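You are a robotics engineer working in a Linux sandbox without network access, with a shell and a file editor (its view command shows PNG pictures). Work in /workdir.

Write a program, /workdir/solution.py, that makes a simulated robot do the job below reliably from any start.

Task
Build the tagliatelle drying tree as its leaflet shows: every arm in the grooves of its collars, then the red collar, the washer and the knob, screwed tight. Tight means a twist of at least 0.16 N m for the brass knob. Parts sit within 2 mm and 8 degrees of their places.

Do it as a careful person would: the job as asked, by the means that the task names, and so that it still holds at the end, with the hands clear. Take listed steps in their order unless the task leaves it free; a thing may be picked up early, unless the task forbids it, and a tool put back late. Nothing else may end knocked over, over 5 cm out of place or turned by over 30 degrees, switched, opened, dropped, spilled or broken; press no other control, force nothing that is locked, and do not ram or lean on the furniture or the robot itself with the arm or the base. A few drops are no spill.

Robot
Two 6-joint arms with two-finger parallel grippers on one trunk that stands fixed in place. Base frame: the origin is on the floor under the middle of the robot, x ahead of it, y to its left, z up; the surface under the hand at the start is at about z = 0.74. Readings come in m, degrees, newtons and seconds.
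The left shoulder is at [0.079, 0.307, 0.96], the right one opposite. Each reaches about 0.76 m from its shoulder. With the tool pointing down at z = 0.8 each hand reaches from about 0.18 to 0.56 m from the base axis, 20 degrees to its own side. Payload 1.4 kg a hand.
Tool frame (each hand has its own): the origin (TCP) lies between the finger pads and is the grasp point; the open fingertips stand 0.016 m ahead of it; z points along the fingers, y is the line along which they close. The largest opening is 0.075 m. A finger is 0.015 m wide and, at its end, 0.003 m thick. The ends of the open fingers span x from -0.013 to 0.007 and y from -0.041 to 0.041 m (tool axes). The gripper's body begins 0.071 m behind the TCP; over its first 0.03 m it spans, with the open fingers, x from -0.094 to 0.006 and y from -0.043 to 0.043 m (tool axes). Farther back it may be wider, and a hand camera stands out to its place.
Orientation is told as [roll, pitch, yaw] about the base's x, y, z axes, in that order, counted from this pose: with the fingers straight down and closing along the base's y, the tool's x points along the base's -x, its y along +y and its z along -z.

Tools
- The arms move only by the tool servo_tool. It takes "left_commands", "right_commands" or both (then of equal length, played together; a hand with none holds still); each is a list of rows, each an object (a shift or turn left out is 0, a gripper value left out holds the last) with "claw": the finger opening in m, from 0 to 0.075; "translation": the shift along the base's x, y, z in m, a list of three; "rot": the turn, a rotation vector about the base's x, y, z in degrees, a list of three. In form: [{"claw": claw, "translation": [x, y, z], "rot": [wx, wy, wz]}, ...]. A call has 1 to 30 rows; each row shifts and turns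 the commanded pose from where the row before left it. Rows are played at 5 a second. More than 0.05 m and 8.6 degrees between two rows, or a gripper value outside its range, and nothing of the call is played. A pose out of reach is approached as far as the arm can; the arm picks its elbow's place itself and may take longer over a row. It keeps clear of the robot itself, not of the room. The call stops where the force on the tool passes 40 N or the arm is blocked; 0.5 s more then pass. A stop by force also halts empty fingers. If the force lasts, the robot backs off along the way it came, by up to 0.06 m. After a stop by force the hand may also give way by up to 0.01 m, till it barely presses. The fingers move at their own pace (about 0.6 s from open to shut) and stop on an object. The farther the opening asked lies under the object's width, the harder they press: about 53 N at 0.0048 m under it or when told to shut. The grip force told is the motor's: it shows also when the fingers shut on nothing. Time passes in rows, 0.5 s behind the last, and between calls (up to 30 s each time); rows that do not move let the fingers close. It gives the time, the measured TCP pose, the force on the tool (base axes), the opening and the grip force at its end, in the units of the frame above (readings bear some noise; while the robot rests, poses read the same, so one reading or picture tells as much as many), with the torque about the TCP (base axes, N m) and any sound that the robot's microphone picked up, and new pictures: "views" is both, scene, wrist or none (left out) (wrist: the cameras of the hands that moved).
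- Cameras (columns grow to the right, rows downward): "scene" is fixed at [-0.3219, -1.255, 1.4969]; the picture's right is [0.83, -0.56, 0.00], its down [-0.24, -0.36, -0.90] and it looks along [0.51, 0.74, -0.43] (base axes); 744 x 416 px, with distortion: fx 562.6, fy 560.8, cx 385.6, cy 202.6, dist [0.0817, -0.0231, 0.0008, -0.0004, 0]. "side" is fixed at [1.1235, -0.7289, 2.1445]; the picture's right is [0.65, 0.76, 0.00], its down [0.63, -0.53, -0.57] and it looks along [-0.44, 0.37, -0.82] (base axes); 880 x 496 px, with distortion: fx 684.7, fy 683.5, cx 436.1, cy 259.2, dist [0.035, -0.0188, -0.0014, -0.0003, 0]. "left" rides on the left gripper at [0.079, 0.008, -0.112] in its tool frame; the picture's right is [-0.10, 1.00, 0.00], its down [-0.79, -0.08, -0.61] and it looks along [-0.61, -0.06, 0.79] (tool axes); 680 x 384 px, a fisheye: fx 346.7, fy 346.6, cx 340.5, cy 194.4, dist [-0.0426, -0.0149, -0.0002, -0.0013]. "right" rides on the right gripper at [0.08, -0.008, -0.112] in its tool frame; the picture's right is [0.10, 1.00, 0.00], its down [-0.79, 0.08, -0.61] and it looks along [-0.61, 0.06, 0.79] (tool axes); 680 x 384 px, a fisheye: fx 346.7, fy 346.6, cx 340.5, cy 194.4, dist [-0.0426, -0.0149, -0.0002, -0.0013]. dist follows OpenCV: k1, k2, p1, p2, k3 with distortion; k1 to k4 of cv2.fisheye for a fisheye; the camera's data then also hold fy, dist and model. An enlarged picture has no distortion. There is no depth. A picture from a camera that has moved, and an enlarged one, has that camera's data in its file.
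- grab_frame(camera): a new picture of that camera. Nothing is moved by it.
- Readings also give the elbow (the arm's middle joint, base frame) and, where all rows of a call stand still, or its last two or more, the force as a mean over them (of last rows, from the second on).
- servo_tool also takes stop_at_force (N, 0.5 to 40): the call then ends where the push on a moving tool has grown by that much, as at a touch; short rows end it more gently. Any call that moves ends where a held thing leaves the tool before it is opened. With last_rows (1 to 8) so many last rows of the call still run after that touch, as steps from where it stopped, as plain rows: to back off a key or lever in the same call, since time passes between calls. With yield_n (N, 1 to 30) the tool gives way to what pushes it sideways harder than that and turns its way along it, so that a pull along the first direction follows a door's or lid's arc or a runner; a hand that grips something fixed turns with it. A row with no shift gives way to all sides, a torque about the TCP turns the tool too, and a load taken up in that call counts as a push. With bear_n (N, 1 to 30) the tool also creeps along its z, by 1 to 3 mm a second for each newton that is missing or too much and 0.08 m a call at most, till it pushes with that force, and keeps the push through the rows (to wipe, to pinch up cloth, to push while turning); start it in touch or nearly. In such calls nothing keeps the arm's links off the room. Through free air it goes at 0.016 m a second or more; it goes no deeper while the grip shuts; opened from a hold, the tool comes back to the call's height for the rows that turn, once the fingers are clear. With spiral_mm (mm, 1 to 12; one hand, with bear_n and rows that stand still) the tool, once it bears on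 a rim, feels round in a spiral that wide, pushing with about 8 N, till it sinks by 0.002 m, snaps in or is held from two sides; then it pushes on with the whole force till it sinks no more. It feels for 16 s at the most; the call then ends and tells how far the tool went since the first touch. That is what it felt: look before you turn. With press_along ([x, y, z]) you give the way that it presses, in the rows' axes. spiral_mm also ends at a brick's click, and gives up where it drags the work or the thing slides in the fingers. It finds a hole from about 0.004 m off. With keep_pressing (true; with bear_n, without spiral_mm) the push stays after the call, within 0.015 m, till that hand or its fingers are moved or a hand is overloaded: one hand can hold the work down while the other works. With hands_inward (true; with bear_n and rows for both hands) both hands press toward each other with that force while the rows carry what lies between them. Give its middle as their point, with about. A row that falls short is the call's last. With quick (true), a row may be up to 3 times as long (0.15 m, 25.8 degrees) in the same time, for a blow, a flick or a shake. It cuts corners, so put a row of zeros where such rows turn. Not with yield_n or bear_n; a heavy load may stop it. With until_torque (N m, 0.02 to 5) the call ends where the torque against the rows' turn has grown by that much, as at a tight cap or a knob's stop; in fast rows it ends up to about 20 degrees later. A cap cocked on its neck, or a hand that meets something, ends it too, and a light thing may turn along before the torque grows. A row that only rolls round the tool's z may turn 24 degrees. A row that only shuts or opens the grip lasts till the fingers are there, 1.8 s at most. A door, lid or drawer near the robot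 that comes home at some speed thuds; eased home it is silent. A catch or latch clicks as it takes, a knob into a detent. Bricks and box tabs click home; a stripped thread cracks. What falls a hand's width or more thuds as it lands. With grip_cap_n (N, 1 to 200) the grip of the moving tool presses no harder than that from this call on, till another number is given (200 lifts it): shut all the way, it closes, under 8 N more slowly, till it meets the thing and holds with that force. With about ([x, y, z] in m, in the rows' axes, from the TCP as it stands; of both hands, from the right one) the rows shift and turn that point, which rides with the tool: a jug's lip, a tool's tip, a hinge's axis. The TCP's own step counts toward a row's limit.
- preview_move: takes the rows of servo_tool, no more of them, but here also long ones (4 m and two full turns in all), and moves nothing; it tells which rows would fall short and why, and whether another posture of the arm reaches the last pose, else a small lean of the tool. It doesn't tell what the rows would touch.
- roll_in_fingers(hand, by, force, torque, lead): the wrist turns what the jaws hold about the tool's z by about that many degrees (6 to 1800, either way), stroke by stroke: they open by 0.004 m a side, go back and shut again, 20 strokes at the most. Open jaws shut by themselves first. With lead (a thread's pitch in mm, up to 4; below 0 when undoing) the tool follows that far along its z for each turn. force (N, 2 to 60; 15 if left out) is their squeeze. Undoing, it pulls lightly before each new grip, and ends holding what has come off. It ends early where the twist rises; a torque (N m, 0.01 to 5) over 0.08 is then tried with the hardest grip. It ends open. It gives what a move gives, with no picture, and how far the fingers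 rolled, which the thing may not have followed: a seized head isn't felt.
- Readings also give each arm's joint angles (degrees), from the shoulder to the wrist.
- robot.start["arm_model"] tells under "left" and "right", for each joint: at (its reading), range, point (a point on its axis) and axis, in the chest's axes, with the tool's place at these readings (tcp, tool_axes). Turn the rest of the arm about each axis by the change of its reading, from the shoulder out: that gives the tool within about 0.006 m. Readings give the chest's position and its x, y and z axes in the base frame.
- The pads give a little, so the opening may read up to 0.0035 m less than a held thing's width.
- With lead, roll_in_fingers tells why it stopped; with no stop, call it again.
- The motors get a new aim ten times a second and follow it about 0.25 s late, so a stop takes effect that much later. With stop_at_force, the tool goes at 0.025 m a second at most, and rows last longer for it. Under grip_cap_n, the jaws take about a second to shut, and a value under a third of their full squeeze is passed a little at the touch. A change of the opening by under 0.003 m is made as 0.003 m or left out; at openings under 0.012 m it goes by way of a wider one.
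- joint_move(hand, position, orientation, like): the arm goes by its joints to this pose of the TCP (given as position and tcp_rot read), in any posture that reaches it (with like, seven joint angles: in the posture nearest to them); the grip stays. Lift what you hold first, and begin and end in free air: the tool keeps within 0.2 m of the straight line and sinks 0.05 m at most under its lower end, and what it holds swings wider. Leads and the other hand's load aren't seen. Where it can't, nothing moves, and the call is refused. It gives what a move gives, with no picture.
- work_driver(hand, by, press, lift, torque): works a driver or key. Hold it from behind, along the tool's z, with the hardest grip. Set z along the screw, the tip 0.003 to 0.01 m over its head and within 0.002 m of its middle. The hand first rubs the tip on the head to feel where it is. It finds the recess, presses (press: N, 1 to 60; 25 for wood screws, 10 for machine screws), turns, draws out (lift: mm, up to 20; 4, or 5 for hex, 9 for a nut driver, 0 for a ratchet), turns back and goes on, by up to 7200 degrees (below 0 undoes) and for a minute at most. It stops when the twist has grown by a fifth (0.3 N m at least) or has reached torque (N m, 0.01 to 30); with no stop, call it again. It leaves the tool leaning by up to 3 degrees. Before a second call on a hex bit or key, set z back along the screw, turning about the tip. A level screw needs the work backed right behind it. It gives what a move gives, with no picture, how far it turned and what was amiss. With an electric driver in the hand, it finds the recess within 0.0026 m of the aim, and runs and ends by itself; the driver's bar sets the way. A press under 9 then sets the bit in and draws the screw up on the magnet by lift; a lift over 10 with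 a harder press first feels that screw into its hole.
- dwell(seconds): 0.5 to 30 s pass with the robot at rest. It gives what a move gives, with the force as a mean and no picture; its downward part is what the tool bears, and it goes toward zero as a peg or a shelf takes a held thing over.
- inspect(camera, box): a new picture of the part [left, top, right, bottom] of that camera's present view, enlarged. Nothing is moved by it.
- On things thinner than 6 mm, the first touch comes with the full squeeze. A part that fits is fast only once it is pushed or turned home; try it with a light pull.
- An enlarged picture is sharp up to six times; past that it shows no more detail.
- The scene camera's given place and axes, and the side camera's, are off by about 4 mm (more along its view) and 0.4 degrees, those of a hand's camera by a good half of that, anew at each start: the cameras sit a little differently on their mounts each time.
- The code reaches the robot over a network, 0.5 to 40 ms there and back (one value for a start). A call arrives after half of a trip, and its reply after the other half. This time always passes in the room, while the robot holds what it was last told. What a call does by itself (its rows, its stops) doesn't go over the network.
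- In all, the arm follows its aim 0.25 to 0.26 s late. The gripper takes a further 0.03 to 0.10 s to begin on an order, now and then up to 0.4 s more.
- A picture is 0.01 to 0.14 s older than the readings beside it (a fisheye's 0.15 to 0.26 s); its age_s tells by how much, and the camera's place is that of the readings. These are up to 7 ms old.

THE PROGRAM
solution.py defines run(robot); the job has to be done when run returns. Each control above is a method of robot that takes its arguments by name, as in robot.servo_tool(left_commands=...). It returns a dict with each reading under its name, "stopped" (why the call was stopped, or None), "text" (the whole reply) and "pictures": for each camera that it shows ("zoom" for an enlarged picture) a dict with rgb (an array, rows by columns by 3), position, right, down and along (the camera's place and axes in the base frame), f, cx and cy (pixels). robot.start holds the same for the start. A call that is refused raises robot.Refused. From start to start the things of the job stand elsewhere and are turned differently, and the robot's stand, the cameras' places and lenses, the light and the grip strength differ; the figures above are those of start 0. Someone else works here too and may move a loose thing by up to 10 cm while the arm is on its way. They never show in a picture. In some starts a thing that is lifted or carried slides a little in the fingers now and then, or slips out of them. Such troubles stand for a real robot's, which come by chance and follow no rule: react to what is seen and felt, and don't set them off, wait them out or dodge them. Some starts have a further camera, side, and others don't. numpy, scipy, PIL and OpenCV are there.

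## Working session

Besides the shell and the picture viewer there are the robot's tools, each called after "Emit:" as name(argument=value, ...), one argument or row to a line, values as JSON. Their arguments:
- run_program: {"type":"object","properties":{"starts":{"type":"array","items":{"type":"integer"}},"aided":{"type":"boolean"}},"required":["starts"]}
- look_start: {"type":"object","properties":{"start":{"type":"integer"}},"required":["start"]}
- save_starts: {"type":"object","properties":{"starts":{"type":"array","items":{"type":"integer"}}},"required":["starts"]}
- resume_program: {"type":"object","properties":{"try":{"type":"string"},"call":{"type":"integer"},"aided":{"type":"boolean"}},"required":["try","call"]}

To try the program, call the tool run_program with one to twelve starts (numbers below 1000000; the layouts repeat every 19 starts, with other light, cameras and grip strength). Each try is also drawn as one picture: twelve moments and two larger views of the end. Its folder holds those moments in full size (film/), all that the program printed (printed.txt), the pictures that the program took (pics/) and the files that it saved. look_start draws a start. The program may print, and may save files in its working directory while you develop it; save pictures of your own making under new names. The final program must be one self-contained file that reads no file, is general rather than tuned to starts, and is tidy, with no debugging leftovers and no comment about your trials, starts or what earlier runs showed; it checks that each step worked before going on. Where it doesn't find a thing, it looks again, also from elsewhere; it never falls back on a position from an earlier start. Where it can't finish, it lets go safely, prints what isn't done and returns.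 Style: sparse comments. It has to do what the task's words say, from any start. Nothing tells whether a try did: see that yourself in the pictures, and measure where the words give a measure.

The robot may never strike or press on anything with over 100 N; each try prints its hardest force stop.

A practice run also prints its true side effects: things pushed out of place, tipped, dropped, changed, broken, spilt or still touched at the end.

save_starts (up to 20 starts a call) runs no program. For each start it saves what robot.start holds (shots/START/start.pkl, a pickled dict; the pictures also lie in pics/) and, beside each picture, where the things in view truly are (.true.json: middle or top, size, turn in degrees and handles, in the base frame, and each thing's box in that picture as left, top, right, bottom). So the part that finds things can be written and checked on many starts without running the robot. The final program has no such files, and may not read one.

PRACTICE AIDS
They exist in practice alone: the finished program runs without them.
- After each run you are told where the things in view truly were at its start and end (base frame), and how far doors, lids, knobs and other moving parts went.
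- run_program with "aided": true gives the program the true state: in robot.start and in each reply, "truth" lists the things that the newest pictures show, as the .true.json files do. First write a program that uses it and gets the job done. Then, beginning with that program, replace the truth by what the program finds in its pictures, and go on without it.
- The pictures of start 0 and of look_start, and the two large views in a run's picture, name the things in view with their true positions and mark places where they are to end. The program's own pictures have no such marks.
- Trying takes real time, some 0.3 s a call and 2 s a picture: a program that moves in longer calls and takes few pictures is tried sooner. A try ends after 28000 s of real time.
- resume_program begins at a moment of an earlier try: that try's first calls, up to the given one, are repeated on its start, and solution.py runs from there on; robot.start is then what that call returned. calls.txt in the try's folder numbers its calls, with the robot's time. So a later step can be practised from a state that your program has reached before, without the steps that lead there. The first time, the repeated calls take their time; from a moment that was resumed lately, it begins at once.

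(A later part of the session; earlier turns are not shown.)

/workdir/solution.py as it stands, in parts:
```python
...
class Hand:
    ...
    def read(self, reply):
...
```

Emit:
run_program(
  starts=[211,219,221,223,224,225,226,227,228,229,230,231],
  aided=true,
)

```text
start 211: the program ran to its end; ended at 1780 s after 867 calls; force stops 0; side effects: none; picture: runs/060_start211/film.png
truly, at the start (base frame, m): marble tree foot middle [0.596, -0.029, 0.876], turned -75.0 degrees; drying arm middle [0.579, 0.362, 0.761], turned -1.0 degrees; drying arm middle [0.579, 0.314, 0.761], turned -1.0 degrees; drying arm middle [0.578, 0.266, 0.761], turned -1.0 degrees; drying arm middle [0.577, 0.218, 0.761], turned -1.0 degrees; drying arm middle [0.576, 0.17, 0.761], turned -1.0 degrees; drying arm middle [0.575, 0.122, 0.761], turned -1.0 degrees; grooved collar middle [0.746, -0.387, 0.751], turned -8.0 degrees; grooved collar middle [0.54, -0.477, 0.751], turned 14.0 degrees; grooved collar middle [0.511, -0.202, 0.756], turned 70.0 degrees; grooved collar middle [0.565, -0.285, 0.756], turned -15.0 degrees; grooved collar middle [0.565, -0.353, 0.756], turned -60.0 degrees; red top collar middle [0.637, -0.217, 0.752], turned -70.0 degrees; wide washer middle [0.493, -0.285, 0.755], turned -90.0 degrees; brass knob middle [0.433, -0.362, 0.754], turned 173.0 degrees; collar tray middle [0.565, -0.285, 0.748], turned -90.0 degrees
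truly, at the end (base frame, m): marble tree foot middle [0.51, -0.044, 0.876], turned -78.0 degrees; drying arm middle [0.51, -0.045, 0.981], turned 72.0 degrees; drying arm middle [0.51, -0.044, 0.957], turned 40.0 degrees; drying arm middle [0.511, -0.045, 0.933], turned 12.0 degrees; drying arm middle [0.511, -0.044, 0.909], turned -18.0 degrees; drying arm middle [0.511, -0.044, 0.886], turned -49.0 degrees; drying arm middle [0.511, -0.045, 0.862], turned -78.0 degrees; grooved collar middle [0.511, -0.045, 0.945], turned 26.0 degrees; grooved collar middle [0.51, -0.045, 0.969], turned 56.0 degrees; grooved collar middle [0.51, -0.044, 0.874], turned 117.0 degrees; grooved collar middle [0.51, -0.044, 0.898], turned -34.0 degrees; grooved collar middle [0.511, -0.045, 0.921], turned -4.0 degrees; red top collar middle [0.51, -0.044, 0.99], turned -108.0 degrees; wide washer middle [0.51, -0.044, 0.998], turned -68.0 degrees; brass knob middle [0.51, -0.044, 1.01], turned -6.0 degrees; collar tray middle [0.565, -0.285, 0.748], turned -90.0 degrees
The tree is built; its knob took a twist of 0.33 N m.

start 219: the program ran to its end; ended at 1617 s after 773 calls; force stops 0; side effects: none; picture: runs/060_start219/film.png
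truly, at the start (base frame, m): marble tree foot middle [0.48, -0.012, 0.876], turned -96.0 degrees; drying arm middle [0.469, 0.373, 0.761], turned -1.0 degrees; drying arm middle [0.468, 0.325, 0.761], turned -1.0 degrees; drying arm middle [0.467, 0.277, 0.761], turned -1.0 degrees; drying arm middle [0.466, 0.229, 0.761], turned -1.0 degrees; drying arm middle [0.465, 0.181, 0.761], turned -1.0 degrees; drying arm middle [0.464, 0.133, 0.761], turned -1.0 degrees; grooved collar middle [0.618, -0.327, 0.751], turned -9.0 degrees; grooved collar middle [0.526, -0.366, 0.756], turned -42.0 degrees; grooved collar middle [0.459, -0.228, 0.756], turned -112.0 degrees; grooved collar middle [0.457, -0.295, 0.756], turned -17.0 degrees; grooved collar middle [0.454, -0.363, 0.756], turned -62.0 degrees; red top collar middle [0.535, -0.214, 0.752], turned 45.0 degrees; wide washer middle [0.385, -0.293, 0.755], turned -92.0 degrees; brass knob middle [0.388, -0.234, 0.756], turned 97.0 degrees; collar tray middle [0.457, -0.295, 0.748], turned -92.0 degrees
truly, at the end (base frame, m): marble tree foot middle [0.48, -0.012, 0.876], turned -96.0 degrees; drying arm middle [0.481, -0.011, 0.981], turned 53.0 degrees; drying arm middle [0.481, -0.012, 0.957], turned 21.0 degrees; drying arm middle [0.481, -0.011, 0.933], turned -9.0 degrees; drying arm middle [0.481, -0.012, 0.91], turned -37.0 degrees; drying arm middle [0.481, -0.012, 0.886], turned -66.0 degrees; drying arm middle [0.481, -0.012, 0.862], turned -96.0 degrees; grooved collar middle [0.481, -0.011, 0.921], turned -23.0 degrees; grooved collar middle [0.481, -0.012, 0.969], turned 37.0 degrees; grooved collar middle [0.48, -0.012, 0.874], turned -81.0 degrees; grooved collar middle [0.48, -0.011, 0.898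], turned -52.0 degrees; grooved collar middle [0.481, -0.012, 0.945], turned 6.0 degrees; red top collar middle [0.48, -0.012, 0.99], turned 52.0 degrees; wide washer middle [0.48, -0.012, 0.998], turned -68.0 degrees; brass knob middle [0.48, -0.012, 1.01], turned -157.0 degrees; collar tray middle [0.457, -0.295, 0.748], turned -92.0 degrees
The tree is built; its knob took a twist of 0.35 N m.

start 221: the program ran to its end; ended at 1988 s after 985 calls; force stops 0; side effects: none; picture: runs/060_start221/film.png
truly, at the start (base frame, m): marble tree foot middle [0.489, -0.09, 0.876], turned -152.0 degrees; drying arm middle [0.54, 0.32, 0.761], turned 0.0 degrees; drying arm middle [0.54, 0.272, 0.761], turned 0.0 degrees; drying arm middle [0.54, 0.224, 0.761], turned 0.0 degrees; drying arm middle [0.54, 0.176, 0.761], turned 0.0 degrees; drying arm middle [0.54, 0.128, 0.761], turned 0.0 degrees; drying arm middle [0.54, 0.08, 0.761], turned 0.0 degrees; grooved collar middle [0.631, -0.471, 0.751], turned 55.0 degrees; grooved collar middle [0.699, -0.413, 0.751], turned -98.0 degrees; grooved collar middle [0.515, -0.267, 0.756], turned -110.0 degrees; grooved collar middle [0.51, -0.415, 0.756], turned 138.0 degrees; grooved collar middle [0.429, -0.276, 0.756], turned -8.0 degrees; red top collar middle [0.587, -0.267, 0.752], turned -70.0 degrees; wide washer middle [0.443, -0.335, 0.755], turned -90.0 degrees; brass knob middle [0.413, -0.4, 0.756], turned -90.0 degrees; collar tray middle [0.515, -0.335, 0.748], turned -90.0 degrees
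truly, at the end (base frame, m): marble tree foot middle [0.49, -0.09, 0.876], turned -152.0 degrees; drying arm middle [0.489, -0.09, 0.981], turned -4.0 degrees; drying arm middle [0.49, -0.09, 0.933], turned -62.0 degrees; drying arm middle [0.489, -0.09, 0.957], turned -30.0 degrees; drying arm middle [0.49, -0.089, 0.886], turned 59.0 degrees; drying arm middle [0.49, -0.09, 0.909], turned -92.0 degrees; drying arm middle [0.49, -0.089, 0.862], turned 28.0 degrees; grooved collar middle [0.49, -0.09, 0.945], turned 134.0 degrees; grooved collar middle [0.489, -0.09, 0.969], turned -17.0 degrees; grooved collar middle [0.49, -0.09, 0.874], turned -136.0 degrees; grooved collar middle [0.489, -0.089, 0.921], turned 103.0 degrees; grooved collar middle [0.49, -0.09, 0.898], turned 74.0 degrees; red top collar middle [0.489, -0.09, 0.989], turned 174.0 degrees; wide washer middle [0.489, -0.09, 0.997], turned -85.0 degrees; brass knob middle [0.49, -0.09, 1.009], turned -101.0 degrees; collar tray middle [0.515, -0.334, 0.748], turned -90.0 degrees
The tree is built; its knob took a twist of 0.30 N m.

start 223: the program ran to its end; ended at 1576 s after 757 calls; force stops 0; side effects: none; picture: runs/060_start223/film.png
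truly, at the start (base frame, m): marble tree foot middle [0.515, 0.04, 0.876], turned -95.0 degrees; drying arm middle [0.49, 0.42, 0.761], turned 0.0 degrees; drying arm middle [0.49, 0.372, 0.761], turned 0.0 degrees; drying arm middle [0.49, 0.324, 0.761], turned 0.0 degrees; drying arm middle [0.49, 0.276, 0.761], turned 0.0 degrees; drying arm middle [0.49, 0.228, 0.761], turned 0.0 degrees; drying arm middle [0.49, 0.18, 0.761], turned 0.0 degrees; grooved collar middle [0.531, -0.386, 0.751], turned -46.0 degrees; grooved collar middle [0.62, -0.273, 0.751], turned 114.0 degrees; grooved collar middle [0.449, -0.152, 0.756], turned 149.0 degrees; grooved collar middle [0.465, -0.235, 0.756], turned -15.0 degrees; grooved collar middle [0.412, -0.31, 0.756], turned 77.0 degrees; red top collar middle [0.556, -0.164, 0.752], turned -130.0 degrees; wide washer middle [0.393, -0.235, 0.755], turned -90.0 degrees; brass knob middle [0.333, -0.231, 0.754], turned 97.0 degrees; drying arm tray middle [0.49, 0.3, 0.748], turned -90.0 degrees
truly, at the end (base frame, m): marble tree foot middle [0.479, 0.014, 0.876], turned -96.0 degrees; drying arm middle [0.479, 0.014, 0.981], turned 53.0 degrees; drying arm middle [0.479, 0.014, 0.957], turned 22.0 degrees; drying arm middle [0.479, 0.014, 0.933], turned -7.0 degrees; drying arm middle [0.48, 0.014, 0.886], turned -66.0 degrees; drying arm middle [0.479, 0.014, 0.91], turned -37.0 degrees; drying arm middle [0.479, 0.013, 0.862], turned -96.0 degrees; grooved collar middle [0.479, 0.014, 0.969], turned 37.0 degrees; grooved collar middle [0.479, 0.014, 0.945], turned -172.0 degrees; grooved collar middle [0.479, 0.014, 0.874], turned 99.0 degrees; grooved collar middle [0.479, 0.014, 0.898], turned -51.0 degrees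; grooved collar middle [0.479, 0.014, 0.921], turned 158.0 degrees; red top collar middle [0.479, 0.014, 0.99], turned -127.0 degrees; wide washer middle [0.479, 0.014, 0.998], turned -83.0 degrees; brass knob middle [0.479, 0.014, 1.01], turned 145.0 degrees; drying arm tray middle [0.49, 0.3, 0.748], turned -90.0 degrees
The tree is built; its knob took a twist of 0.34 N m.

start 224: the program ran to its end; ended at 1634 s after 815 calls; force stops 0; side effects: none; picture: runs/060_start224/film.png
truly, at the start (base frame, m): marble tree foot middle [0.556, 0.082, 0.876], turned -177.0 degrees; drying arm middle [0.464, 0.469, 0.761], turned 0.0 degrees; drying arm middle [0.464, 0.421, 0.761], turned 0.0 degrees; drying arm middle [0.464, 0.373, 0.761], turned 0.0 degrees; drying arm middle [0.464, 0.325, 0.761], turned 0.0 degrees; drying arm middle [0.464, 0.277, 0.761], turned 0.0 degrees; drying arm middle [0.464, 0.229, 0.761], turned 0.0 degrees; grooved collar middle [0.659, -0.209, 0.751], turned 108.0 degrees; grooved collar middle [0.531, -0.211, 0.756], turned 166.0 degrees; grooved collar middle [0.449, -0.14, 0.756], turned -112.0 degrees; grooved collar middle [0.447, -0.208, 0.756], turned -17.0 degrees; grooved collar middle [0.444, -0.276, 0.756], turned -62.0 degrees; red top collar middle [0.521, -0.143, 0.752], turned -72.0 degrees; wide washer middle [0.375, -0.205, 0.755], turned -92.0 degrees; brass knob middle [0.342, -0.252, 0.756], turned 76.0 degrees; drying arm tray middle [0.464, 0.349, 0.748], turned -90.0 degrees
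truly, at the end (base frame, m): marble tree foot middle [0.474, 0.014, 0.876], turned -177.0 degrees; drying arm middle [0.474, 0.014, 0.981], turned -27.0 degrees; drying arm middle [0.473, 0.014, 0.957], turned -54.0 degrees; drying arm middle [0.473, 0.014, 0.933], turned -87.0 degrees; drying arm middle [0.474, 0.014, 0.91], turned 63.0 degrees; drying arm middle [0.474, 0.014, 0.886], turned 34.0 degrees; drying arm middle [0.474, 0.014, 0.862], turned 3.0 degrees; grooved collar middle [0.473, 0.014, 0.969], turned 139.0 degrees; grooved collar middle [0.474, 0.014, 0.921], turned -102.0 degrees; grooved collar middle [0.474, 0.014, 0.874], turned -162.0 degrees; grooved collar middle [0.474, 0.014, 0.898], turned 47.0 degrees; grooved collar middle [0.473, 0.014, 0.945], turned -71.0 degrees; red top collar middle [0.473, 0.014, 0.99], turned 151.0 degrees; wide washer middle [0.473, 0.014, 0.998], turned -91.0 degrees; brass knob middle [0.474, 0.014, 1.01], turned -161.0 degrees; drying arm tray middle [0.464, 0.349, 0.748], turned -90.0 degrees
The tree is built; its knob took a twist of 0.32 N m.

start 225: the program ran to its end; ended at 1627 s after 810 calls; force stops 0; side effects: none; picture: runs/060_start225/film.png
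truly, at the start (base frame, m): marble tree foot middle [0.509, -0.025, 0.876], turned 109.0 degrees; drying arm middle [0.54, 0.37, 0.761], turned 0.0 degrees; drying arm middle [0.54, 0.322, 0.761], turned 0.0 degrees; drying arm middle [0.54, 0.274, 0.761], turned 0.0 degrees; drying arm middle [0.54, 0.226, 0.761], turned 0.0 degrees; drying arm middle [0.54, 0.178, 0.761], turned 0.0 degrees; drying arm middle [0.54, 0.13, 0.761], turned 0.0 degrees; grooved collar middle [0.597, -0.336, 0.756], turned -165.0 degrees; grooved collar middle [0.579, -0.432, 0.751], turned 157.0 degrees; grooved collar middle [0.451, -0.2, 0.756], turned 157.0 degrees; grooved collar middle [0.523, -0.249, 0.756], turned -85.0 degrees; grooved collar middle [0.506, -0.337, 0.756], turned -139.0 degrees; red top collar middle [0.587, -0.217, 0.752], turned -70.0 degrees; wide washer middle [0.443, -0.285, 0.755], turned -90.0 degrees; brass knob middle [0.427, -0.334, 0.756], turned -163.0 degrees; collar tray middle [0.515, -0.285, 0.748], turned -90.0 degrees
truly, at the end (base frame, m): marble tree foot middle [0.509, -0.026, 0.876], turned 109.0 degrees; drying arm middle [0.51, -0.025, 0.981], turned 78.0 degrees; drying arm middle [0.51, -0.026, 0.958], turned 46.0 degrees; drying arm middle [0.51, -0.026, 0.934], turned 19.0 degrees; drying arm middle [0.51, -0.026, 0.91], turned -12.0 degrees; drying arm middle [0.51, -0.026, 0.886], turned -42.0 degrees; drying arm middle [0.509, -0.026, 0.862], turned -71.0 degrees; grooved collar middle [0.51, -0.026, 0.946], turned -148.0 degrees; grooved collar middle [0.51, -0.026, 0.969], turned -118.0 degrees; grooved collar middle [0.509, -0.026, 0.874], turned 123.0 degrees; grooved collar middle [0.51, -0.026, 0.898], turned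 -28.0 degrees; grooved collar middle [0.509, -0.026, 0.922], turned -177.0 degrees; red top collar middle [0.509, -0.026, 0.99], turned -103.0 degrees; wide washer middle [0.509, -0.026, 0.998], turned -42.0 degrees; brass knob middle [0.509, -0.026, 1.01], turned -57.0 degrees; collar tray middle [0.515, -0.285, 0.748], turned -90.0 degrees
The tree is built; its knob took a twist of 0.54 N m.

start 226: the program ran to its end; ended at 1766 s after 872 calls; force stops 0; side effects: none; picture: runs/060_start226/film.png
truly, at the start (base frame, m): marble tree foot middle [0.48, 0.004, 0.876], turned 76.0 degrees; drying arm middle [0.449, 0.421, 0.761], turned -6.0 degrees; drying arm middle [0.444, 0.373, 0.761], turned -6.0 degrees; drying arm middle [0.44, 0.325, 0.761], turned -6.0 degrees; drying arm middle [0.435, 0.278, 0.761], turned -6.0 degrees; drying arm middle [0.43, 0.23, 0.761], turned -6.0 degrees; drying arm middle [0.426, 0.182, 0.761], turned -6.0 degrees; grooved collar middle [0.467, -0.407, 0.751], turned 115.0 degrees; grooved collar middle [0.502, -0.319, 0.756], turned 9.0 degrees; grooved collar middle [0.415, -0.167, 0.756], turned -110.0 degrees; grooved collar middle [0.415, -0.235, 0.756], turned -15.0 degrees; grooved collar middle [0.415, -0.303, 0.756], turned -60.0 degrees; red top collar middle [0.487, -0.167, 0.752], turned -70.0 degrees; wide washer middle [0.343, -0.235, 0.755], turned -90.0 degrees; brass knob middle [0.343, -0.297, 0.756], turned -90.0 degrees; collar tray middle [0.415, -0.235, 0.748], turned -90.0 degrees
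truly, at the end (base frame, m): marble tree foot middle [0.48, 0.004, 0.876], turned 76.0 degrees; drying arm middle [0.48, 0.004, 0.981], turned 45.0 degrees; drying arm middle [0.48, 0.004, 0.957], turned 13.0 degrees; drying arm middle [0.48, 0.004, 0.933], turned -17.0 degrees; drying arm middle [0.48, 0.004, 0.886], turned -74.0 degrees; drying arm middle [0.48, 0.004, 0.91], turned -45.0 degrees; drying arm middle [0.48, 0.004, 0.862], turned -104.0 degrees; grooved collar middle [0.48, 0.004, 0.969], turned -151.0 degrees; grooved collar middle [0.48, 0.004, 0.945], turned -2.0 degrees; grooved collar middle [0.48, 0.005, 0.874], turned -89.0 degrees; grooved collar middle [0.48, 0.005, 0.898], turned -59.0 degrees; grooved collar middle [0.48, 0.004, 0.921], turned -31.0 degrees; red top collar middle [0.479, 0.004, 0.99], turned -137.0 degrees; wide washer middle [0.48, 0.004, 0.998], turned -86.0 degrees; brass knob middle [0.48, 0.004, 1.01], turned 55.0 degrees; drying arm tray middle [0.437, 0.302, 0.748], turned -96.0 degrees
The tree is built; its knob took a twist of 0.41 N m.

start 227: the program ran to its end; ended at 1775 s after 875 calls; force stops 0; side effects: none; picture: runs/060_start227/film.png
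truly, at the start (base frame, m): marble tree foot middle [0.547, -0.046, 0.876], turned 26.0 degrees; drying arm middle [0.531, 0.374, 0.761], turned -1.0 degrees; drying arm middle [0.53, 0.326, 0.761], turned -1.0 degrees; drying arm middle [0.529, 0.278, 0.761], turned -1.0 degrees; drying arm middle [0.529, 0.23, 0.761], turned -1.0 degrees; drying arm middle [0.528, 0.182, 0.761], turned -1.0 degrees; drying arm middle [0.527, 0.134, 0.761], turned -1.0 degrees; grooved collar middle [0.584, -0.438, 0.751], turned -105.0 degrees; grooved collar middle [0.703, -0.325, 0.751], turned -179.0 degrees; grooved collar middle [0.515, -0.217, 0.756], turned -110.0 degrees; grooved collar middle [0.515, -0.285, 0.756], turned -15.0 degrees; grooved collar middle [0.502, -0.367, 0.756], turned -132.0 degrees; red top collar middle [0.587, -0.217, 0.752], turned -70.0 degrees; wide washer middle [0.443, -0.285, 0.755], turned -90.0 degrees; brass knob middle [0.409, -0.367, 0.756], turned 158.0 degrees; collar tray middle [0.515, -0.285, 0.748], turned -90.0 degrees
truly, at the end (base frame, m): marble tree foot middle [0.513, -0.052, 0.876], turned 21.0 degrees; drying arm middle [0.513, -0.053, 0.981], turned -6.0 degrees; drying arm middle [0.513, -0.052, 0.957], turned -35.0 degrees; drying arm middle [0.513, -0.052, 0.933], turned -68.0 degrees; drying arm middle [0.513, -0.051, 0.91], turned 81.0 degrees; drying arm middle [0.513, -0.051, 0.886], turned 51.0 degrees; drying arm middle [0.513, -0.052, 0.862], turned 22.0 degrees; grooved collar middle [0.513, -0.052, 0.969], turned -20.0 degrees; grooved collar middle [0.513, -0.052, 0.945], turned 129.0 degrees; grooved collar middle [0.513, -0.052, 0.874], turned -144.0 degrees; grooved collar middle [0.513, -0.052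, 0.898], turned 66.0 degrees; grooved collar middle [0.513, -0.052, 0.921], turned -84.0 degrees; red top collar middle [0.513, -0.052, 0.99], turned 173.0 degrees; wide washer middle [0.513, -0.052, 0.998], turned -67.0 degrees; brass knob middle [0.513, -0.052, 1.01], turned -89.0 degrees; collar tray middle [0.514, -0.285, 0.748], turned -90.0 degrees
The tree is built; its knob took a twist of 0.38 N m.

start 228: the program ran to its end; ended at 1670 s after 809 calls; force stops 0; side effects: none; picture: runs/060_start228/film.png
truly, at the start (base frame, m): marble tree foot middle [0.503, -0.122, 0.876], turned 166.0 degrees; drying arm middle [0.433, 0.272, 0.761], turned 1.0 degrees; drying arm middle [0.434, 0.224, 0.761], turned 1.0 degrees; drying arm middle [0.436, 0.176, 0.761], turned 1.0 degrees; drying arm middle [0.437, 0.128, 0.761], turned 1.0 degrees; drying arm middle [0.438, 0.08, 0.761], turned 1.0 degrees; drying arm middle [0.439, 0.032, 0.761], turned 1.0 degrees; grooved collar middle [0.436, -0.557, 0.751], turned 37.0 degrees; grooved collar middle [0.613, -0.492, 0.751], turned -81.0 degrees; grooved collar middle [0.394, -0.301, 0.756], turned -133.0 degrees; grooved collar middle [0.414, -0.429, 0.756], turned -145.0 degrees; grooved collar middle [0.323, -0.329, 0.756], turned -106.0 degrees; red top collar middle [0.487, -0.317, 0.752], turned -70.0 degrees; wide washer middle [0.343, -0.385, 0.755], turned -90.0 degrees; brass knob middle [0.351, -0.465, 0.756], turned 100.0 degrees; drying arm tray middle [0.436, 0.152, 0.748], turned -89.0 degrees
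truly, at the end (base frame, m): marble tree foot middle [0.453, -0.124, 0.876], turned 159.0 degrees; drying arm middle [0.453, -0.124, 0.982], turned -48.0 degrees; drying arm middle [0.453, -0.125, 0.958], turned -77.0 degrees; drying arm middle [0.453, -0.123, 0.934], turned 70.0 degrees; drying arm middle [0.453, -0.124, 0.862], turned -22.0 degrees; drying arm middle [0.453, -0.124, 0.91], turned 40.0 degrees; drying arm middle [0.453, -0.124, 0.886], turned 10.0 degrees; grooved collar middle [0.453, -0.124, 0.97], turned 117.0 degrees; grooved collar middle [0.453, -0.124, 0.922], turned -126.0 degrees; grooved collar middle [0.452, -0.124, 0.874], turned -6.0 degrees; grooved collar middle [0.453, -0.124, 0.946], turned -94.0 degrees; grooved collar middle [0.453, -0.124, 0.898], turned -155.0 degrees; red top collar middle [0.453, -0.124, 0.99], turned -47.0 degrees; wide washer middle [0.453, -0.124, 0.998], turned -40.0 degrees; brass knob middle [0.453, -0.124, 1.011], turned 113.0 degrees; collar tray middle [0.415, -0.385, 0.748], turned -90.0 degrees
The tree is built; its knob took a twist of 0.32 N m.

start 229: the program ran to its end; ended at 1607 s after 811 calls; force stops 0; side effects: none; picture: runs/060_start229/film.png
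truly, at the start (base frame, m): marble tree foot middle [0.473, -0.089, 0.876], turned 173.0 degrees; drying arm middle [0.537, 0.307, 0.761], turned 1.0 degrees; drying arm middle [0.538, 0.259, 0.761], turned 1.0 degrees; drying arm middle [0.539, 0.211, 0.761], turned 1.0 degrees; drying arm middle [0.54, 0.164, 0.761], turned 1.0 degrees; drying arm middle [0.541, 0.116, 0.761], turned 1.0 degrees; drying arm middle [0.541, 0.068, 0.761], turned 1.0 degrees; grooved collar middle [0.596, -0.333, 0.756], turned 49.0 degrees; grooved collar middle [0.67, -0.453, 0.751], turned 15.0 degrees; grooved collar middle [0.44, -0.255, 0.756], turned 93.0 degrees; grooved collar middle [0.51, -0.329, 0.756], turned -15.0 degrees; grooved collar middle [0.494, -0.393, 0.756], turned 7.0 degrees; red top collar middle [0.535, -0.246, 0.752], turned 21.0 degrees; wide washer middle [0.438, -0.33, 0.755], turned -90.0 degrees; brass knob middle [0.487, -0.501, 0.751], turned -52.0 degrees; collar tray middle [0.51, -0.329, 0.748], turned -90.0 degrees
truly, at the end (base frame, m): marble tree foot middle [0.473, -0.089, 0.876], turned 173.0 degrees; drying arm middle [0.474, -0.089, 0.981], turned -34.0 degrees; drying arm middle [0.474, -0.089, 0.957], turned -63.0 degrees; drying arm middle [0.474, -0.089, 0.933], turned -97.0 degrees; drying arm middle [0.474, -0.089, 0.91], turned 53.0 degrees; drying arm middle [0.474, -0.088, 0.886], turned 24.0 degrees; drying arm middle [0.474, -0.089, 0.862], turned -6.0 degrees; grooved collar middle [0.474, -0.089, 0.921], turned 68.0 degrees; grooved collar middle [0.474, -0.089, 0.969], turned 132.0 degrees; grooved collar middle [0.474, -0.089, 0.874], turned -171.0 degrees; grooved collar middle [0.474, -0.088, 0.898], turned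 38.0 degrees; grooved collar middle [0.474, -0.089, 0.945], turned 100.0 degrees; red top collar middle [0.474, -0.089, 0.99], turned -35.0 degrees; wide washer middle [0.474, -0.089, 0.998], turned -60.0 degrees; brass knob middle [0.473, -0.089, 1.01], turned 90.0 degrees; collar tray middle [0.51, -0.329, 0.748], turned -90.0 degrees
The tree is built; its knob took a twist of 0.38 N m.

start 230: the program ran to its end; ended at 1700 s after 803 calls; force stops 0; side effects: none; picture: runs/060_start230/film.png
truly, at the start (base frame, m): marble tree foot middle [0.596, -0.029, 0.876], turned -75.0 degrees; drying arm middle [0.579, 0.362, 0.761], turned -1.0 degrees; drying arm middle [0.579, 0.314, 0.761], turned -1.0 degrees; drying arm middle [0.578, 0.266, 0.761], turned -1.0 degrees; drying arm middle [0.577, 0.218, 0.761], turned -1.0 degrees; drying arm middle [0.576, 0.17, 0.761], turned -1.0 degrees; drying arm middle [0.575, 0.122, 0.761], turned -1.0 degrees; grooved collar middle [0.746, -0.387, 0.751], turned -8.0 degrees; grooved collar middle [0.54, -0.477, 0.751], turned 14.0 degrees; grooved collar middle [0.511, -0.202, 0.756], turned 70.0 degrees; grooved collar middle [0.565, -0.285, 0.756], turned -15.0 degrees; grooved collar middle [0.565, -0.353, 0.756], turned -60.0 degrees; red top collar middle [0.637, -0.217, 0.752], turned -70.0 degrees; wide washer middle [0.493, -0.285, 0.755], turned -90.0 degrees; brass knob middle [0.433, -0.362, 0.754], turned 173.0 degrees; collar tray middle [0.565, -0.285, 0.748], turned -90.0 degrees
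truly, at the end (base frame, m): marble tree foot middle [0.512, -0.044, 0.876], turned -77.0 degrees; drying arm middle [0.513, -0.044, 0.981], turned 71.0 degrees; drying arm middle [0.513, -0.044, 0.957], turned 40.0 degrees; drying arm middle [0.513, -0.044, 0.933], turned 13.0 degrees; drying arm middle [0.513, -0.044, 0.909], turned -17.0 degrees; drying arm middle [0.513, -0.044, 0.886], turned -47.0 degrees; drying arm middle [0.513, -0.044, 0.862], turned -77.0 degrees; grooved collar middle [0.513, -0.044, 0.945], turned 27.0 degrees; grooved collar middle [0.513, -0.044, 0.969], turned 56.0 degrees; grooved collar middle [0.513, -0.043, 0.874], turned -62.0 degrees; grooved collar middle [0.513, -0.044, 0.898], turned -32.0 degrees; grooved collar middle [0.513, -0.044, 0.921], turned -2.0 degrees; red top collar middle [0.512, -0.044, 0.99], turned -110.0 degrees; wide washer middle [0.512, -0.044, 0.998], turned -70.0 degrees; brass knob middle [0.512, -0.044, 1.01], turned -8.0 degrees; collar tray middle [0.565, -0.285, 0.748], turned -90.0 degrees
The tree is built; its knob took a twist of 0.37 N m.

start 231: the program ran to its end; ended at 1695 s after 820 calls; force stops 0; side effects: none; picture: runs/060_start231/film.png
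truly, at the start (base frame, m): marble tree foot middle [0.567, -0.12, 0.876], turned 91.0 degrees; drying arm middle [0.477, 0.259, 0.761], turned 0.0 degrees; drying arm middle [0.477, 0.211, 0.761], turned 0.0 degrees; drying arm middle [0.476, 0.163, 0.761], turned 0.0 degrees; drying arm middle [0.476, 0.115, 0.761], turned 0.0 degrees; drying arm middle [0.476, 0.067, 0.761], turned 0.0 degrees; drying arm middle [0.475, 0.019, 0.761], turned 0.0 degrees; grooved collar middle [0.613, -0.419, 0.751], turned 158.0 degrees; grooved collar middle [0.542, -0.54, 0.751], turned 100.0 degrees; grooved collar middle [0.394, -0.311, 0.756], turned -94.0 degrees; grooved collar middle [0.45, -0.371, 0.756], turned -20.0 degrees; grooved collar middle [0.443, -0.439, 0.756], turned -65.0 degrees; red top collar middle [0.528, -0.31, 0.752], turned -75.0 degrees; wide washer middle [0.378, -0.364, 0.755], turned -95.0 degrees; brass knob middle [0.372, -0.426, 0.756], turned -95.0 degrees; collar tray middle [0.45, -0.371, 0.748], turned -95.0 degrees
truly, at the end (base frame, m): marble tree foot middle [0.45, -0.123, 0.876], turned 96.0 degrees; drying arm middle [0.45, -0.123, 0.982], turned 67.0 degrees; drying arm middle [0.45, -0.123, 0.958], turned 36.0 degrees; drying arm middle [0.45, -0.123, 0.934], turned 6.0 degrees; drying arm middle [0.45, -0.123, 0.91], turned -23.0 degrees; drying arm middle [0.45, -0.123, 0.862], turned -84.0 degrees; drying arm middle [0.45, -0.123, 0.886], turned -54.0 degrees; grooved collar middle [0.45, -0.123, 0.946], turned -159.0 degrees; grooved collar middle [0.45, -0.123, 0.97], turned -129.0 degrees; grooved collar middle [0.45, -0.123, 0.874], turned -68.0 degrees; grooved collar middle [0.45, -0.123, 0.898], turned -39.0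 degrees; grooved collar middle [0.449, -0.123, 0.922], turned -8.0 degrees; red top collar middle [0.45, -0.123, 0.99], turned -113.0 degrees; wide washer middle [0.45, -0.123, 0.998], turned -61.0 degrees; brass knob middle [0.45, -0.123, 1.01], turned 105.0 degrees; collar tray middle [0.449, -0.371, 0.748], turned -95.0 degrees
The tree is built; its knob took a twist of 0.56 N m.
```

```bash
cd /workdir && cp w/final_2.py solution.py && for d in runs/060_start*; do echo "== $d $(grep -h ' cast ' $d/log.txt | sed 's/.*cast//' | tr '\n' ' ')"; grep -h "SETBACK\|heard\|\[stop\|Traceback" $d/log.txt | cut -c1-150; done; python3 - <<'E'
import glob,re
for f in sorted(glob.glob('runs/060*/log.txt')):
    L=open(f).read().split('\n')
    for a,b in zip(L,L[1:]):
        if 'close in' in a and 'gripped' not in b: print(f[5:17],a,'|',b[:90])
E
```

```text
== runs/060_start211  [10.25  4.55]  [4.44 4.49] 
385 875s SETBACK the collar is not where it was
== runs/060_start219  [ 1.28 -2.12]  [2.77 0.76] 
725 1524s SETBACK the knob has dragged the arms round
== runs/060_start221  [9.75 7.77]  [-0.22  1.72] 
152 321s   [stop stopped in row 6 (left hand): the held thing left the tool; the commanded pose is now the measured one ]
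152 321s SETBACK the left hand fell short: stopped in row 6 (left hand): the held thing left the tool; the commanded pose is now the measured one
326 753s   [stop stopped in row 6 (left hand): the held thing left the tool; the commanded pose is now the measured one ]
326 753s SETBACK the left hand fell short: stopped in row 6 (left hand): the held thing left the tool; the commanded pose is now the measured one
583 1326s   [stop stopped in row 6 (right hand): the held thing left the tool; the commanded pose is now the measured one ]
583 1326s SETBACK the right hand fell short: stopped in row 6 (right hand): the held thing left the tool; the commanded pose is now the measured one
== runs/060_start223  [-3.35 -2.81]  [-1.47 -0.37] 
== runs/060_start224  [3.8  4.61]  [7.95 6.52] 
== runs/060_start225  [12.08  7.19]  [6.35 5.42] 
== runs/060_start226  [3.49 2.58]  [1.87 0.02] 
137 304s   [stop stopped in row 10 (left hand): the held thing left the tool; the commanded pose is now the measured one ]
137 304s SETBACK the left hand fell short: stopped in row 10 (left hand): the held thing left the tool; the commanded pose is now the measured one
822 1676s SETBACK the knob has dragged the arms round
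== runs/060_start227  [1.43 0.  ]  [4.56 2.68] 
== runs/060_start228  [ 1.09 -2.83]  [ 3.89 -0.12] 
== runs/060_start229  [-1.08  0.58]  [2.01 1.53] 
== runs/060_start230  [0.5  0.76]  [-0.48  1.26] 
553 1244s   [stop stopped in row 1 (right hand): the held thing left the tool; the commanded pose is now the measured one ]
553 1244s SETBACK the right hand fell short: stopped in row 1 (right hand): the held thing left the tool; the commanded pose is now the measured one
== runs/060_start231  [5.72 3.46]  [5.37 5.04] 
385 860s SETBACK the collar is not where it was
```

```bash
cd /workdir && awk '$1>=575 && $1<=615' runs/060_start221/log.txt | cut -c1-170 | head -30; echo; awk '$1>=545 && $1<=585' runs/060_start230/log.txt | cut -c1-170 | head -30; echo; grep -h "arm turn" runs/060_start219/log.txt runs/060_start226/log.txt | cut -c1-90
```

```text
575 1309s top 0.99 trunk 0.74 above -0.32 yaw 31.8 off 0.0 [ 0.02  0.18 -1.82 -0.09  0.05  0.05] | TRUE wide above -1 off ideal -82 tilt 0
575 1309s checkpoint add_part13
577 1313s survey t0.73 k0.83
577 1313s grasp [ 0.    0.   42.   56.    6.04]
579 1318s close 0.71 [-2.57  0.64  0.95  0.1   5.51  0.26]
581 1322s close in [-0.65  0.26  1.48] -1.6 [ 1.6 -2.6 -4.7]
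582 1324s gripped 0.0328 [-0.12  1.27 -1.95  0.05  0.26  0.1 ]
583 1326s   [stop stopped in row 6 (right hand): the held thing left the tool; the commanded pose is now the measured one ]
583 1326s SETBACK the right hand fell short: stopped in row 6 (right hand): the held thing left the tool; the commanded pose is now the measured one
596 1351s check tree 0.75 [-0.49 -0.94 -0.12] [('marble', [0.489, -0.09, 0.876], 0.74, -151.0, 0)]
596 1351s turn 0.74 0.75 0.3
598 1355s top 0.26 trunk 0.75 above 9.20 yaw 30.8 off 0.2 [-0.55  0.72  2.2  -0.15 -0.62  0.2 ] | TRUE wide above -3 off ideal -82 tilt 0
601 1364s top 0.33 trunk 0.77 above 9.26 yaw 30.7 off 0.1 [-0.69 -0.85  2.26  0.26 -0.6   0.09] | TRUE wide above -3 off ideal -82 tilt 0
603 1369s   lying knob 0.95 0.91 ev 90 93 tilt 3 56 [ 423.64 -401.27  761.87] [-0.34  0.76  0.56]
603 1369s survey t0.66 k0.86
605 1377s   lying knob 0.93 0.86 ev 126 106 tilt 4 51 [ 424.07 -402.72  761.3 ] [-0.34  0.69  0.63]
605 1377s survey t0.76 k0.84
605 1377s grasp [  0.17 -20.    42.    56.     4.83]
607 1385s   lying knob 0.82 0.46 ev 603 15 tilt 0 55 [ 423.69 -401.94  760.83] [-0.01  0.82  0.58]
607 1385s close 0.82 [-1.67  1.38  0.95  0.78  3.82  0.02]
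608 1391s close in [ 0.77  0.24 -0.28] 0.5 [0.6 0.6 2.7]
609 1393s gripped 0.0335 [-0.59 -0.32  0.28 -0.09 -0.13 -0.25]
611 1394s load 0.86 [ 0.78  0.03 -0.14 -0.07 -0.41 -0.1 ] tilt 1.4 open 0.0335

545 1223s load 0.89 [ 0.24  0.05 -0.1   0.06 -1.21  0.01] tilt 0.5 open 0.0335
545 1223s   rod 0.71 0.00 [ 0.08  0.71 -0.48] [0. 0. 0.]
545 1223s knob started [-0.92  0.07 -5.08] [('brass', [0.512, -0.044, 1.018], 1.007, -129.0, 0)]
548 1226s checkpoint started
552 1241s top 0.83 trunk 0.75 above 8.21 yaw 0.5 off -28.9 [-0.6  -0.83 -0.   -0.76  0.13  0.53] | TRUE brass above 7 off ideal -52 tilt 0
553 1244s   [stop stopped in row 1 (right hand): the held thing left the tool; the commanded pose is now the measured one ]
553 1244s SETBACK the right hand fell short: stopped in row 1 (right hand): the held thing left the tool; the commanded pose is now the measured one
564 1268s check tree 0.81 [ 0.48  1.41 -1.46] [('marble', [0.512, -0.044, 0.876], 0.74, -77.0, 0)]
564 1268s turn 0.79 0.82 -0.1
567 1277s top 0.80 trunk 0.78 above 8.14 yaw 1.4 off -28.0 [-0.62 -0.7  -0.07 -0.88  0.19  0.87] | TRUE brass above 7 off ideal -52 tilt 0
569 1284s stroke [0.13] -inf [-2.15  0.65 -1.1  -0.65  0.69  0.8 ] ((1.006, 129.0), ([0.512, -0.044], -77.0), -106.0)
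574 1296s stroke [0.12] -inf [-1.94  0.74 -1.75  0.41  0.97  0.2 ] ((1.006, 24.0), ([0.512, -0.044], -77.0), -106.0)
579 1308s stroke [0.13] -inf [-1.03  0.44 -1.64 -0.8   0.71  0.66] ((1.006, -80.0), ([0.512, -0.044], -77.0), -106.0)
584 1320s stroke [0.1] -inf [-0.37 -0.27 -0.57 -0.4   0.73  0.64] ((1.005, 174.0), ([0.512, -0.044], -77.0), -106.0)

620 1382s arm turn 0.82 0.2 true [np.float64(0.0)] [576.6  57.  986.1]
622 1387s arm turn 0.80 1.2 true [np.float64(1.0)] [574.1  64.6 973.1]
624 1392s arm turn 0.79 3.8 true [np.float64(3.0)] [569.9  65.7 977. ]
723 1518s arm turn 0.77 -4.0 true [np.float64(-4.0)] [574.1  58.3 978.5]
741 1561s arm turn 0.86 -3.8 true [np.float64(-4.0)] [576.4  57.5 990.6]
743 1565s arm turn 0.79 -3.9 true [np.float64(-4.0)] [575.7  63.2 978.5]
745 1570s arm turn 0.82 -1.7 true [np.float64(-3.0)] [571.9  64.4 980.2]
761 1591s arm turn 0.84 -0.9 true [np.float64(-2.0)] [569.2  65.1 980.6]
680 1494s arm turn 0.86 0.1 true [np.float64(-0.5)] [588.2  53.7 987.5]
682 1498s arm turn 0.80 -0.2 true [np.float64(0.5)] [586.9  62.6 977. ]
684 1503s arm turn 0.76 3.1 true [np.float64(2.5)] [580.4  63.8 978.3]
820 1671s arm turn 0.75 -3.9 true [np.float64(-3.5)] [584.8  57.5 981. ]
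838 1711s arm turn 0.87 -3.1 true [np.float64(-3.5)] [589.2  52.6 988.6]
840 1716s arm turn 0.76 -3.8 true [np.float64(-3.5)] [586.6  60.4 980.5]
842 1720s arm turn 0.88 -0.5 true [np.float64(-2.5)] [583.2  63.2 982.7]
860 1742s arm turn 0.77 -2.0 true [np.float64(-1.5)] [582.1  63.4 981.8]
```

```bash
cd /workdir && python3 w/final.py v && cp solution.py w/final_4.py && md5sum solution.py && grep -n "say(\|snap(\|truth\|checkpoint\|open(\|# dev" solution.py; diff w/final_3.py solution.py
```

```text
undefined []
unused ['__init__', '_']
2120 lines; 0 over 120
8e411bc0588c0035cb52e57dc1284828  solution.py
325c325
<         self.blockers, self.gain = [], 1
---
>         self.blockers, self.gain, self.cast = [], 1, np.zeros(2)
346c346
<         """Log brightness about the picture's median, log red over green, log green over blue."""
---
>         """Log brightness about the picture's median; log red over green and green over blue, less the cast."""
348c348,353
<         return g - np.median(g), r - g, g - b
---
>         return g - np.median(g), r - g - self.cast[0], g - b - self.cast[1]
> 
>     def casts(self, points):
>         """The colour casts at those points of a white thing that show."""
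>         r, g, b = np.log(self.sample(self.tones, self.pixels(points[None]))[0, :, :3] - 8).T
>         return np.c_[r - g, g - b][self.clear(points)]
604c609
<         self.adrift = False
---
>         self.cast, self.adrift = np.zeros(2), False
752c757
<     def settle(self, target, shift=0.6 * MM, angle=0.6 * DEG, tries=5):
---
>     def settle(self, target, shift, angle, tries):
757c762
<                 return True
---
>                 break
759d763
<         return False
810c814
<         view.joints = self.joints
---
>         view.joints, view.cast = self.joints, self.cast
824a829,832
> def marble_top():
>     return np.vstack([ring(radius * MM, 26 * MM) for radius in (45, 60, 75)])
> 
> 
845d852
<     top = np.vstack([ring(r * MM, 26 * MM) for r in (45, 60, 75)])
847c854
<     score = (coverage(view, white, grid, top) * coverage(view, wood, grid, post)
---
>     score = (coverage(view, white, grid, marble_top()) * coverage(view, wood, grid, post)
975,976c982,983
<         table = colours[(colours[..., 1] < -0.06) & (colours[..., 0] > -1)]
<         self.tints = colours - (np.median(table, 0) if len(table) > 3000 else np.float32([-0.4, -0.16, 0.14]))
---
>         table = colours[(colours[..., 1] < -0.09) & (colours[..., 0] > -1)]
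>         self.tints = colours - (np.median(table, 0) if len(table) > 3000 else np.float32([-0.4, -0.19, 0.12]))
1256a1264
>         hand.cast = np.median(np.vstack([view.casts(apply(calibration.foot, marble_top())) for view in views]), 0)
1264,1266c1272,1273
<             _, red, _ = view.colours()
<             at = view.pixels(grid)
<             free |= (view.sample(red, at) < -0.09) & view.inside(at)
---
>             view.cast, at = self.right.cast, view.pixels(grid)
>             free |= (view.sample(view.colours()[1], at) < -0.115) & view.inside(at)
1501a1509,1519
>     def close_in(self, hand, kind, tool):
>         """Lowers the open fingers round a part; anew if they come to rest off their place or not deep enough."""
>         allowed = 1.5 * MM if kind is WASHER and kind not in self.dropped else 5 * MM
>         for _ in range(4):
>             hand.move(backed_off(tool, 0, 18 * MM), tool, speed=0.04, rest=2)
>             hand.settle(tool, 1.5 * MM, 1.5 * DEG, 2)
>             miss = gap(tool, hand.tool)[:3]
>             if miss @ tool[:3, 2] < allowed and length(miss) < allowed + 3 * MM:
>                 return
>         raise Setback(f"the fingers did not get round the {kind.name}")
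> 
1517,1518c1535
<         hand.move(backed_off(tool, 0, 18 * MM), tool, speed=0.04, rest=2)
<         hand.settle(tool, 1.5 * MM, 1.5 * DEG, 2)
---
>         self.close_in(hand, kind, tool)
1542c1559
<         seen = Fit(T)
---
>         seen, fingers = Fit(T), gripper_shape(hand.opening)
1546c1563,1564
<             seen = other if other.support > seen.support + 0.015 else seen
---
>             pinched = fingers.distance(apply(inverse(tool) @ other.T, kind.cloud)) < 3 * MM
>             seen = other if pinched and other.support > seen.support + 0.015 else seen
```

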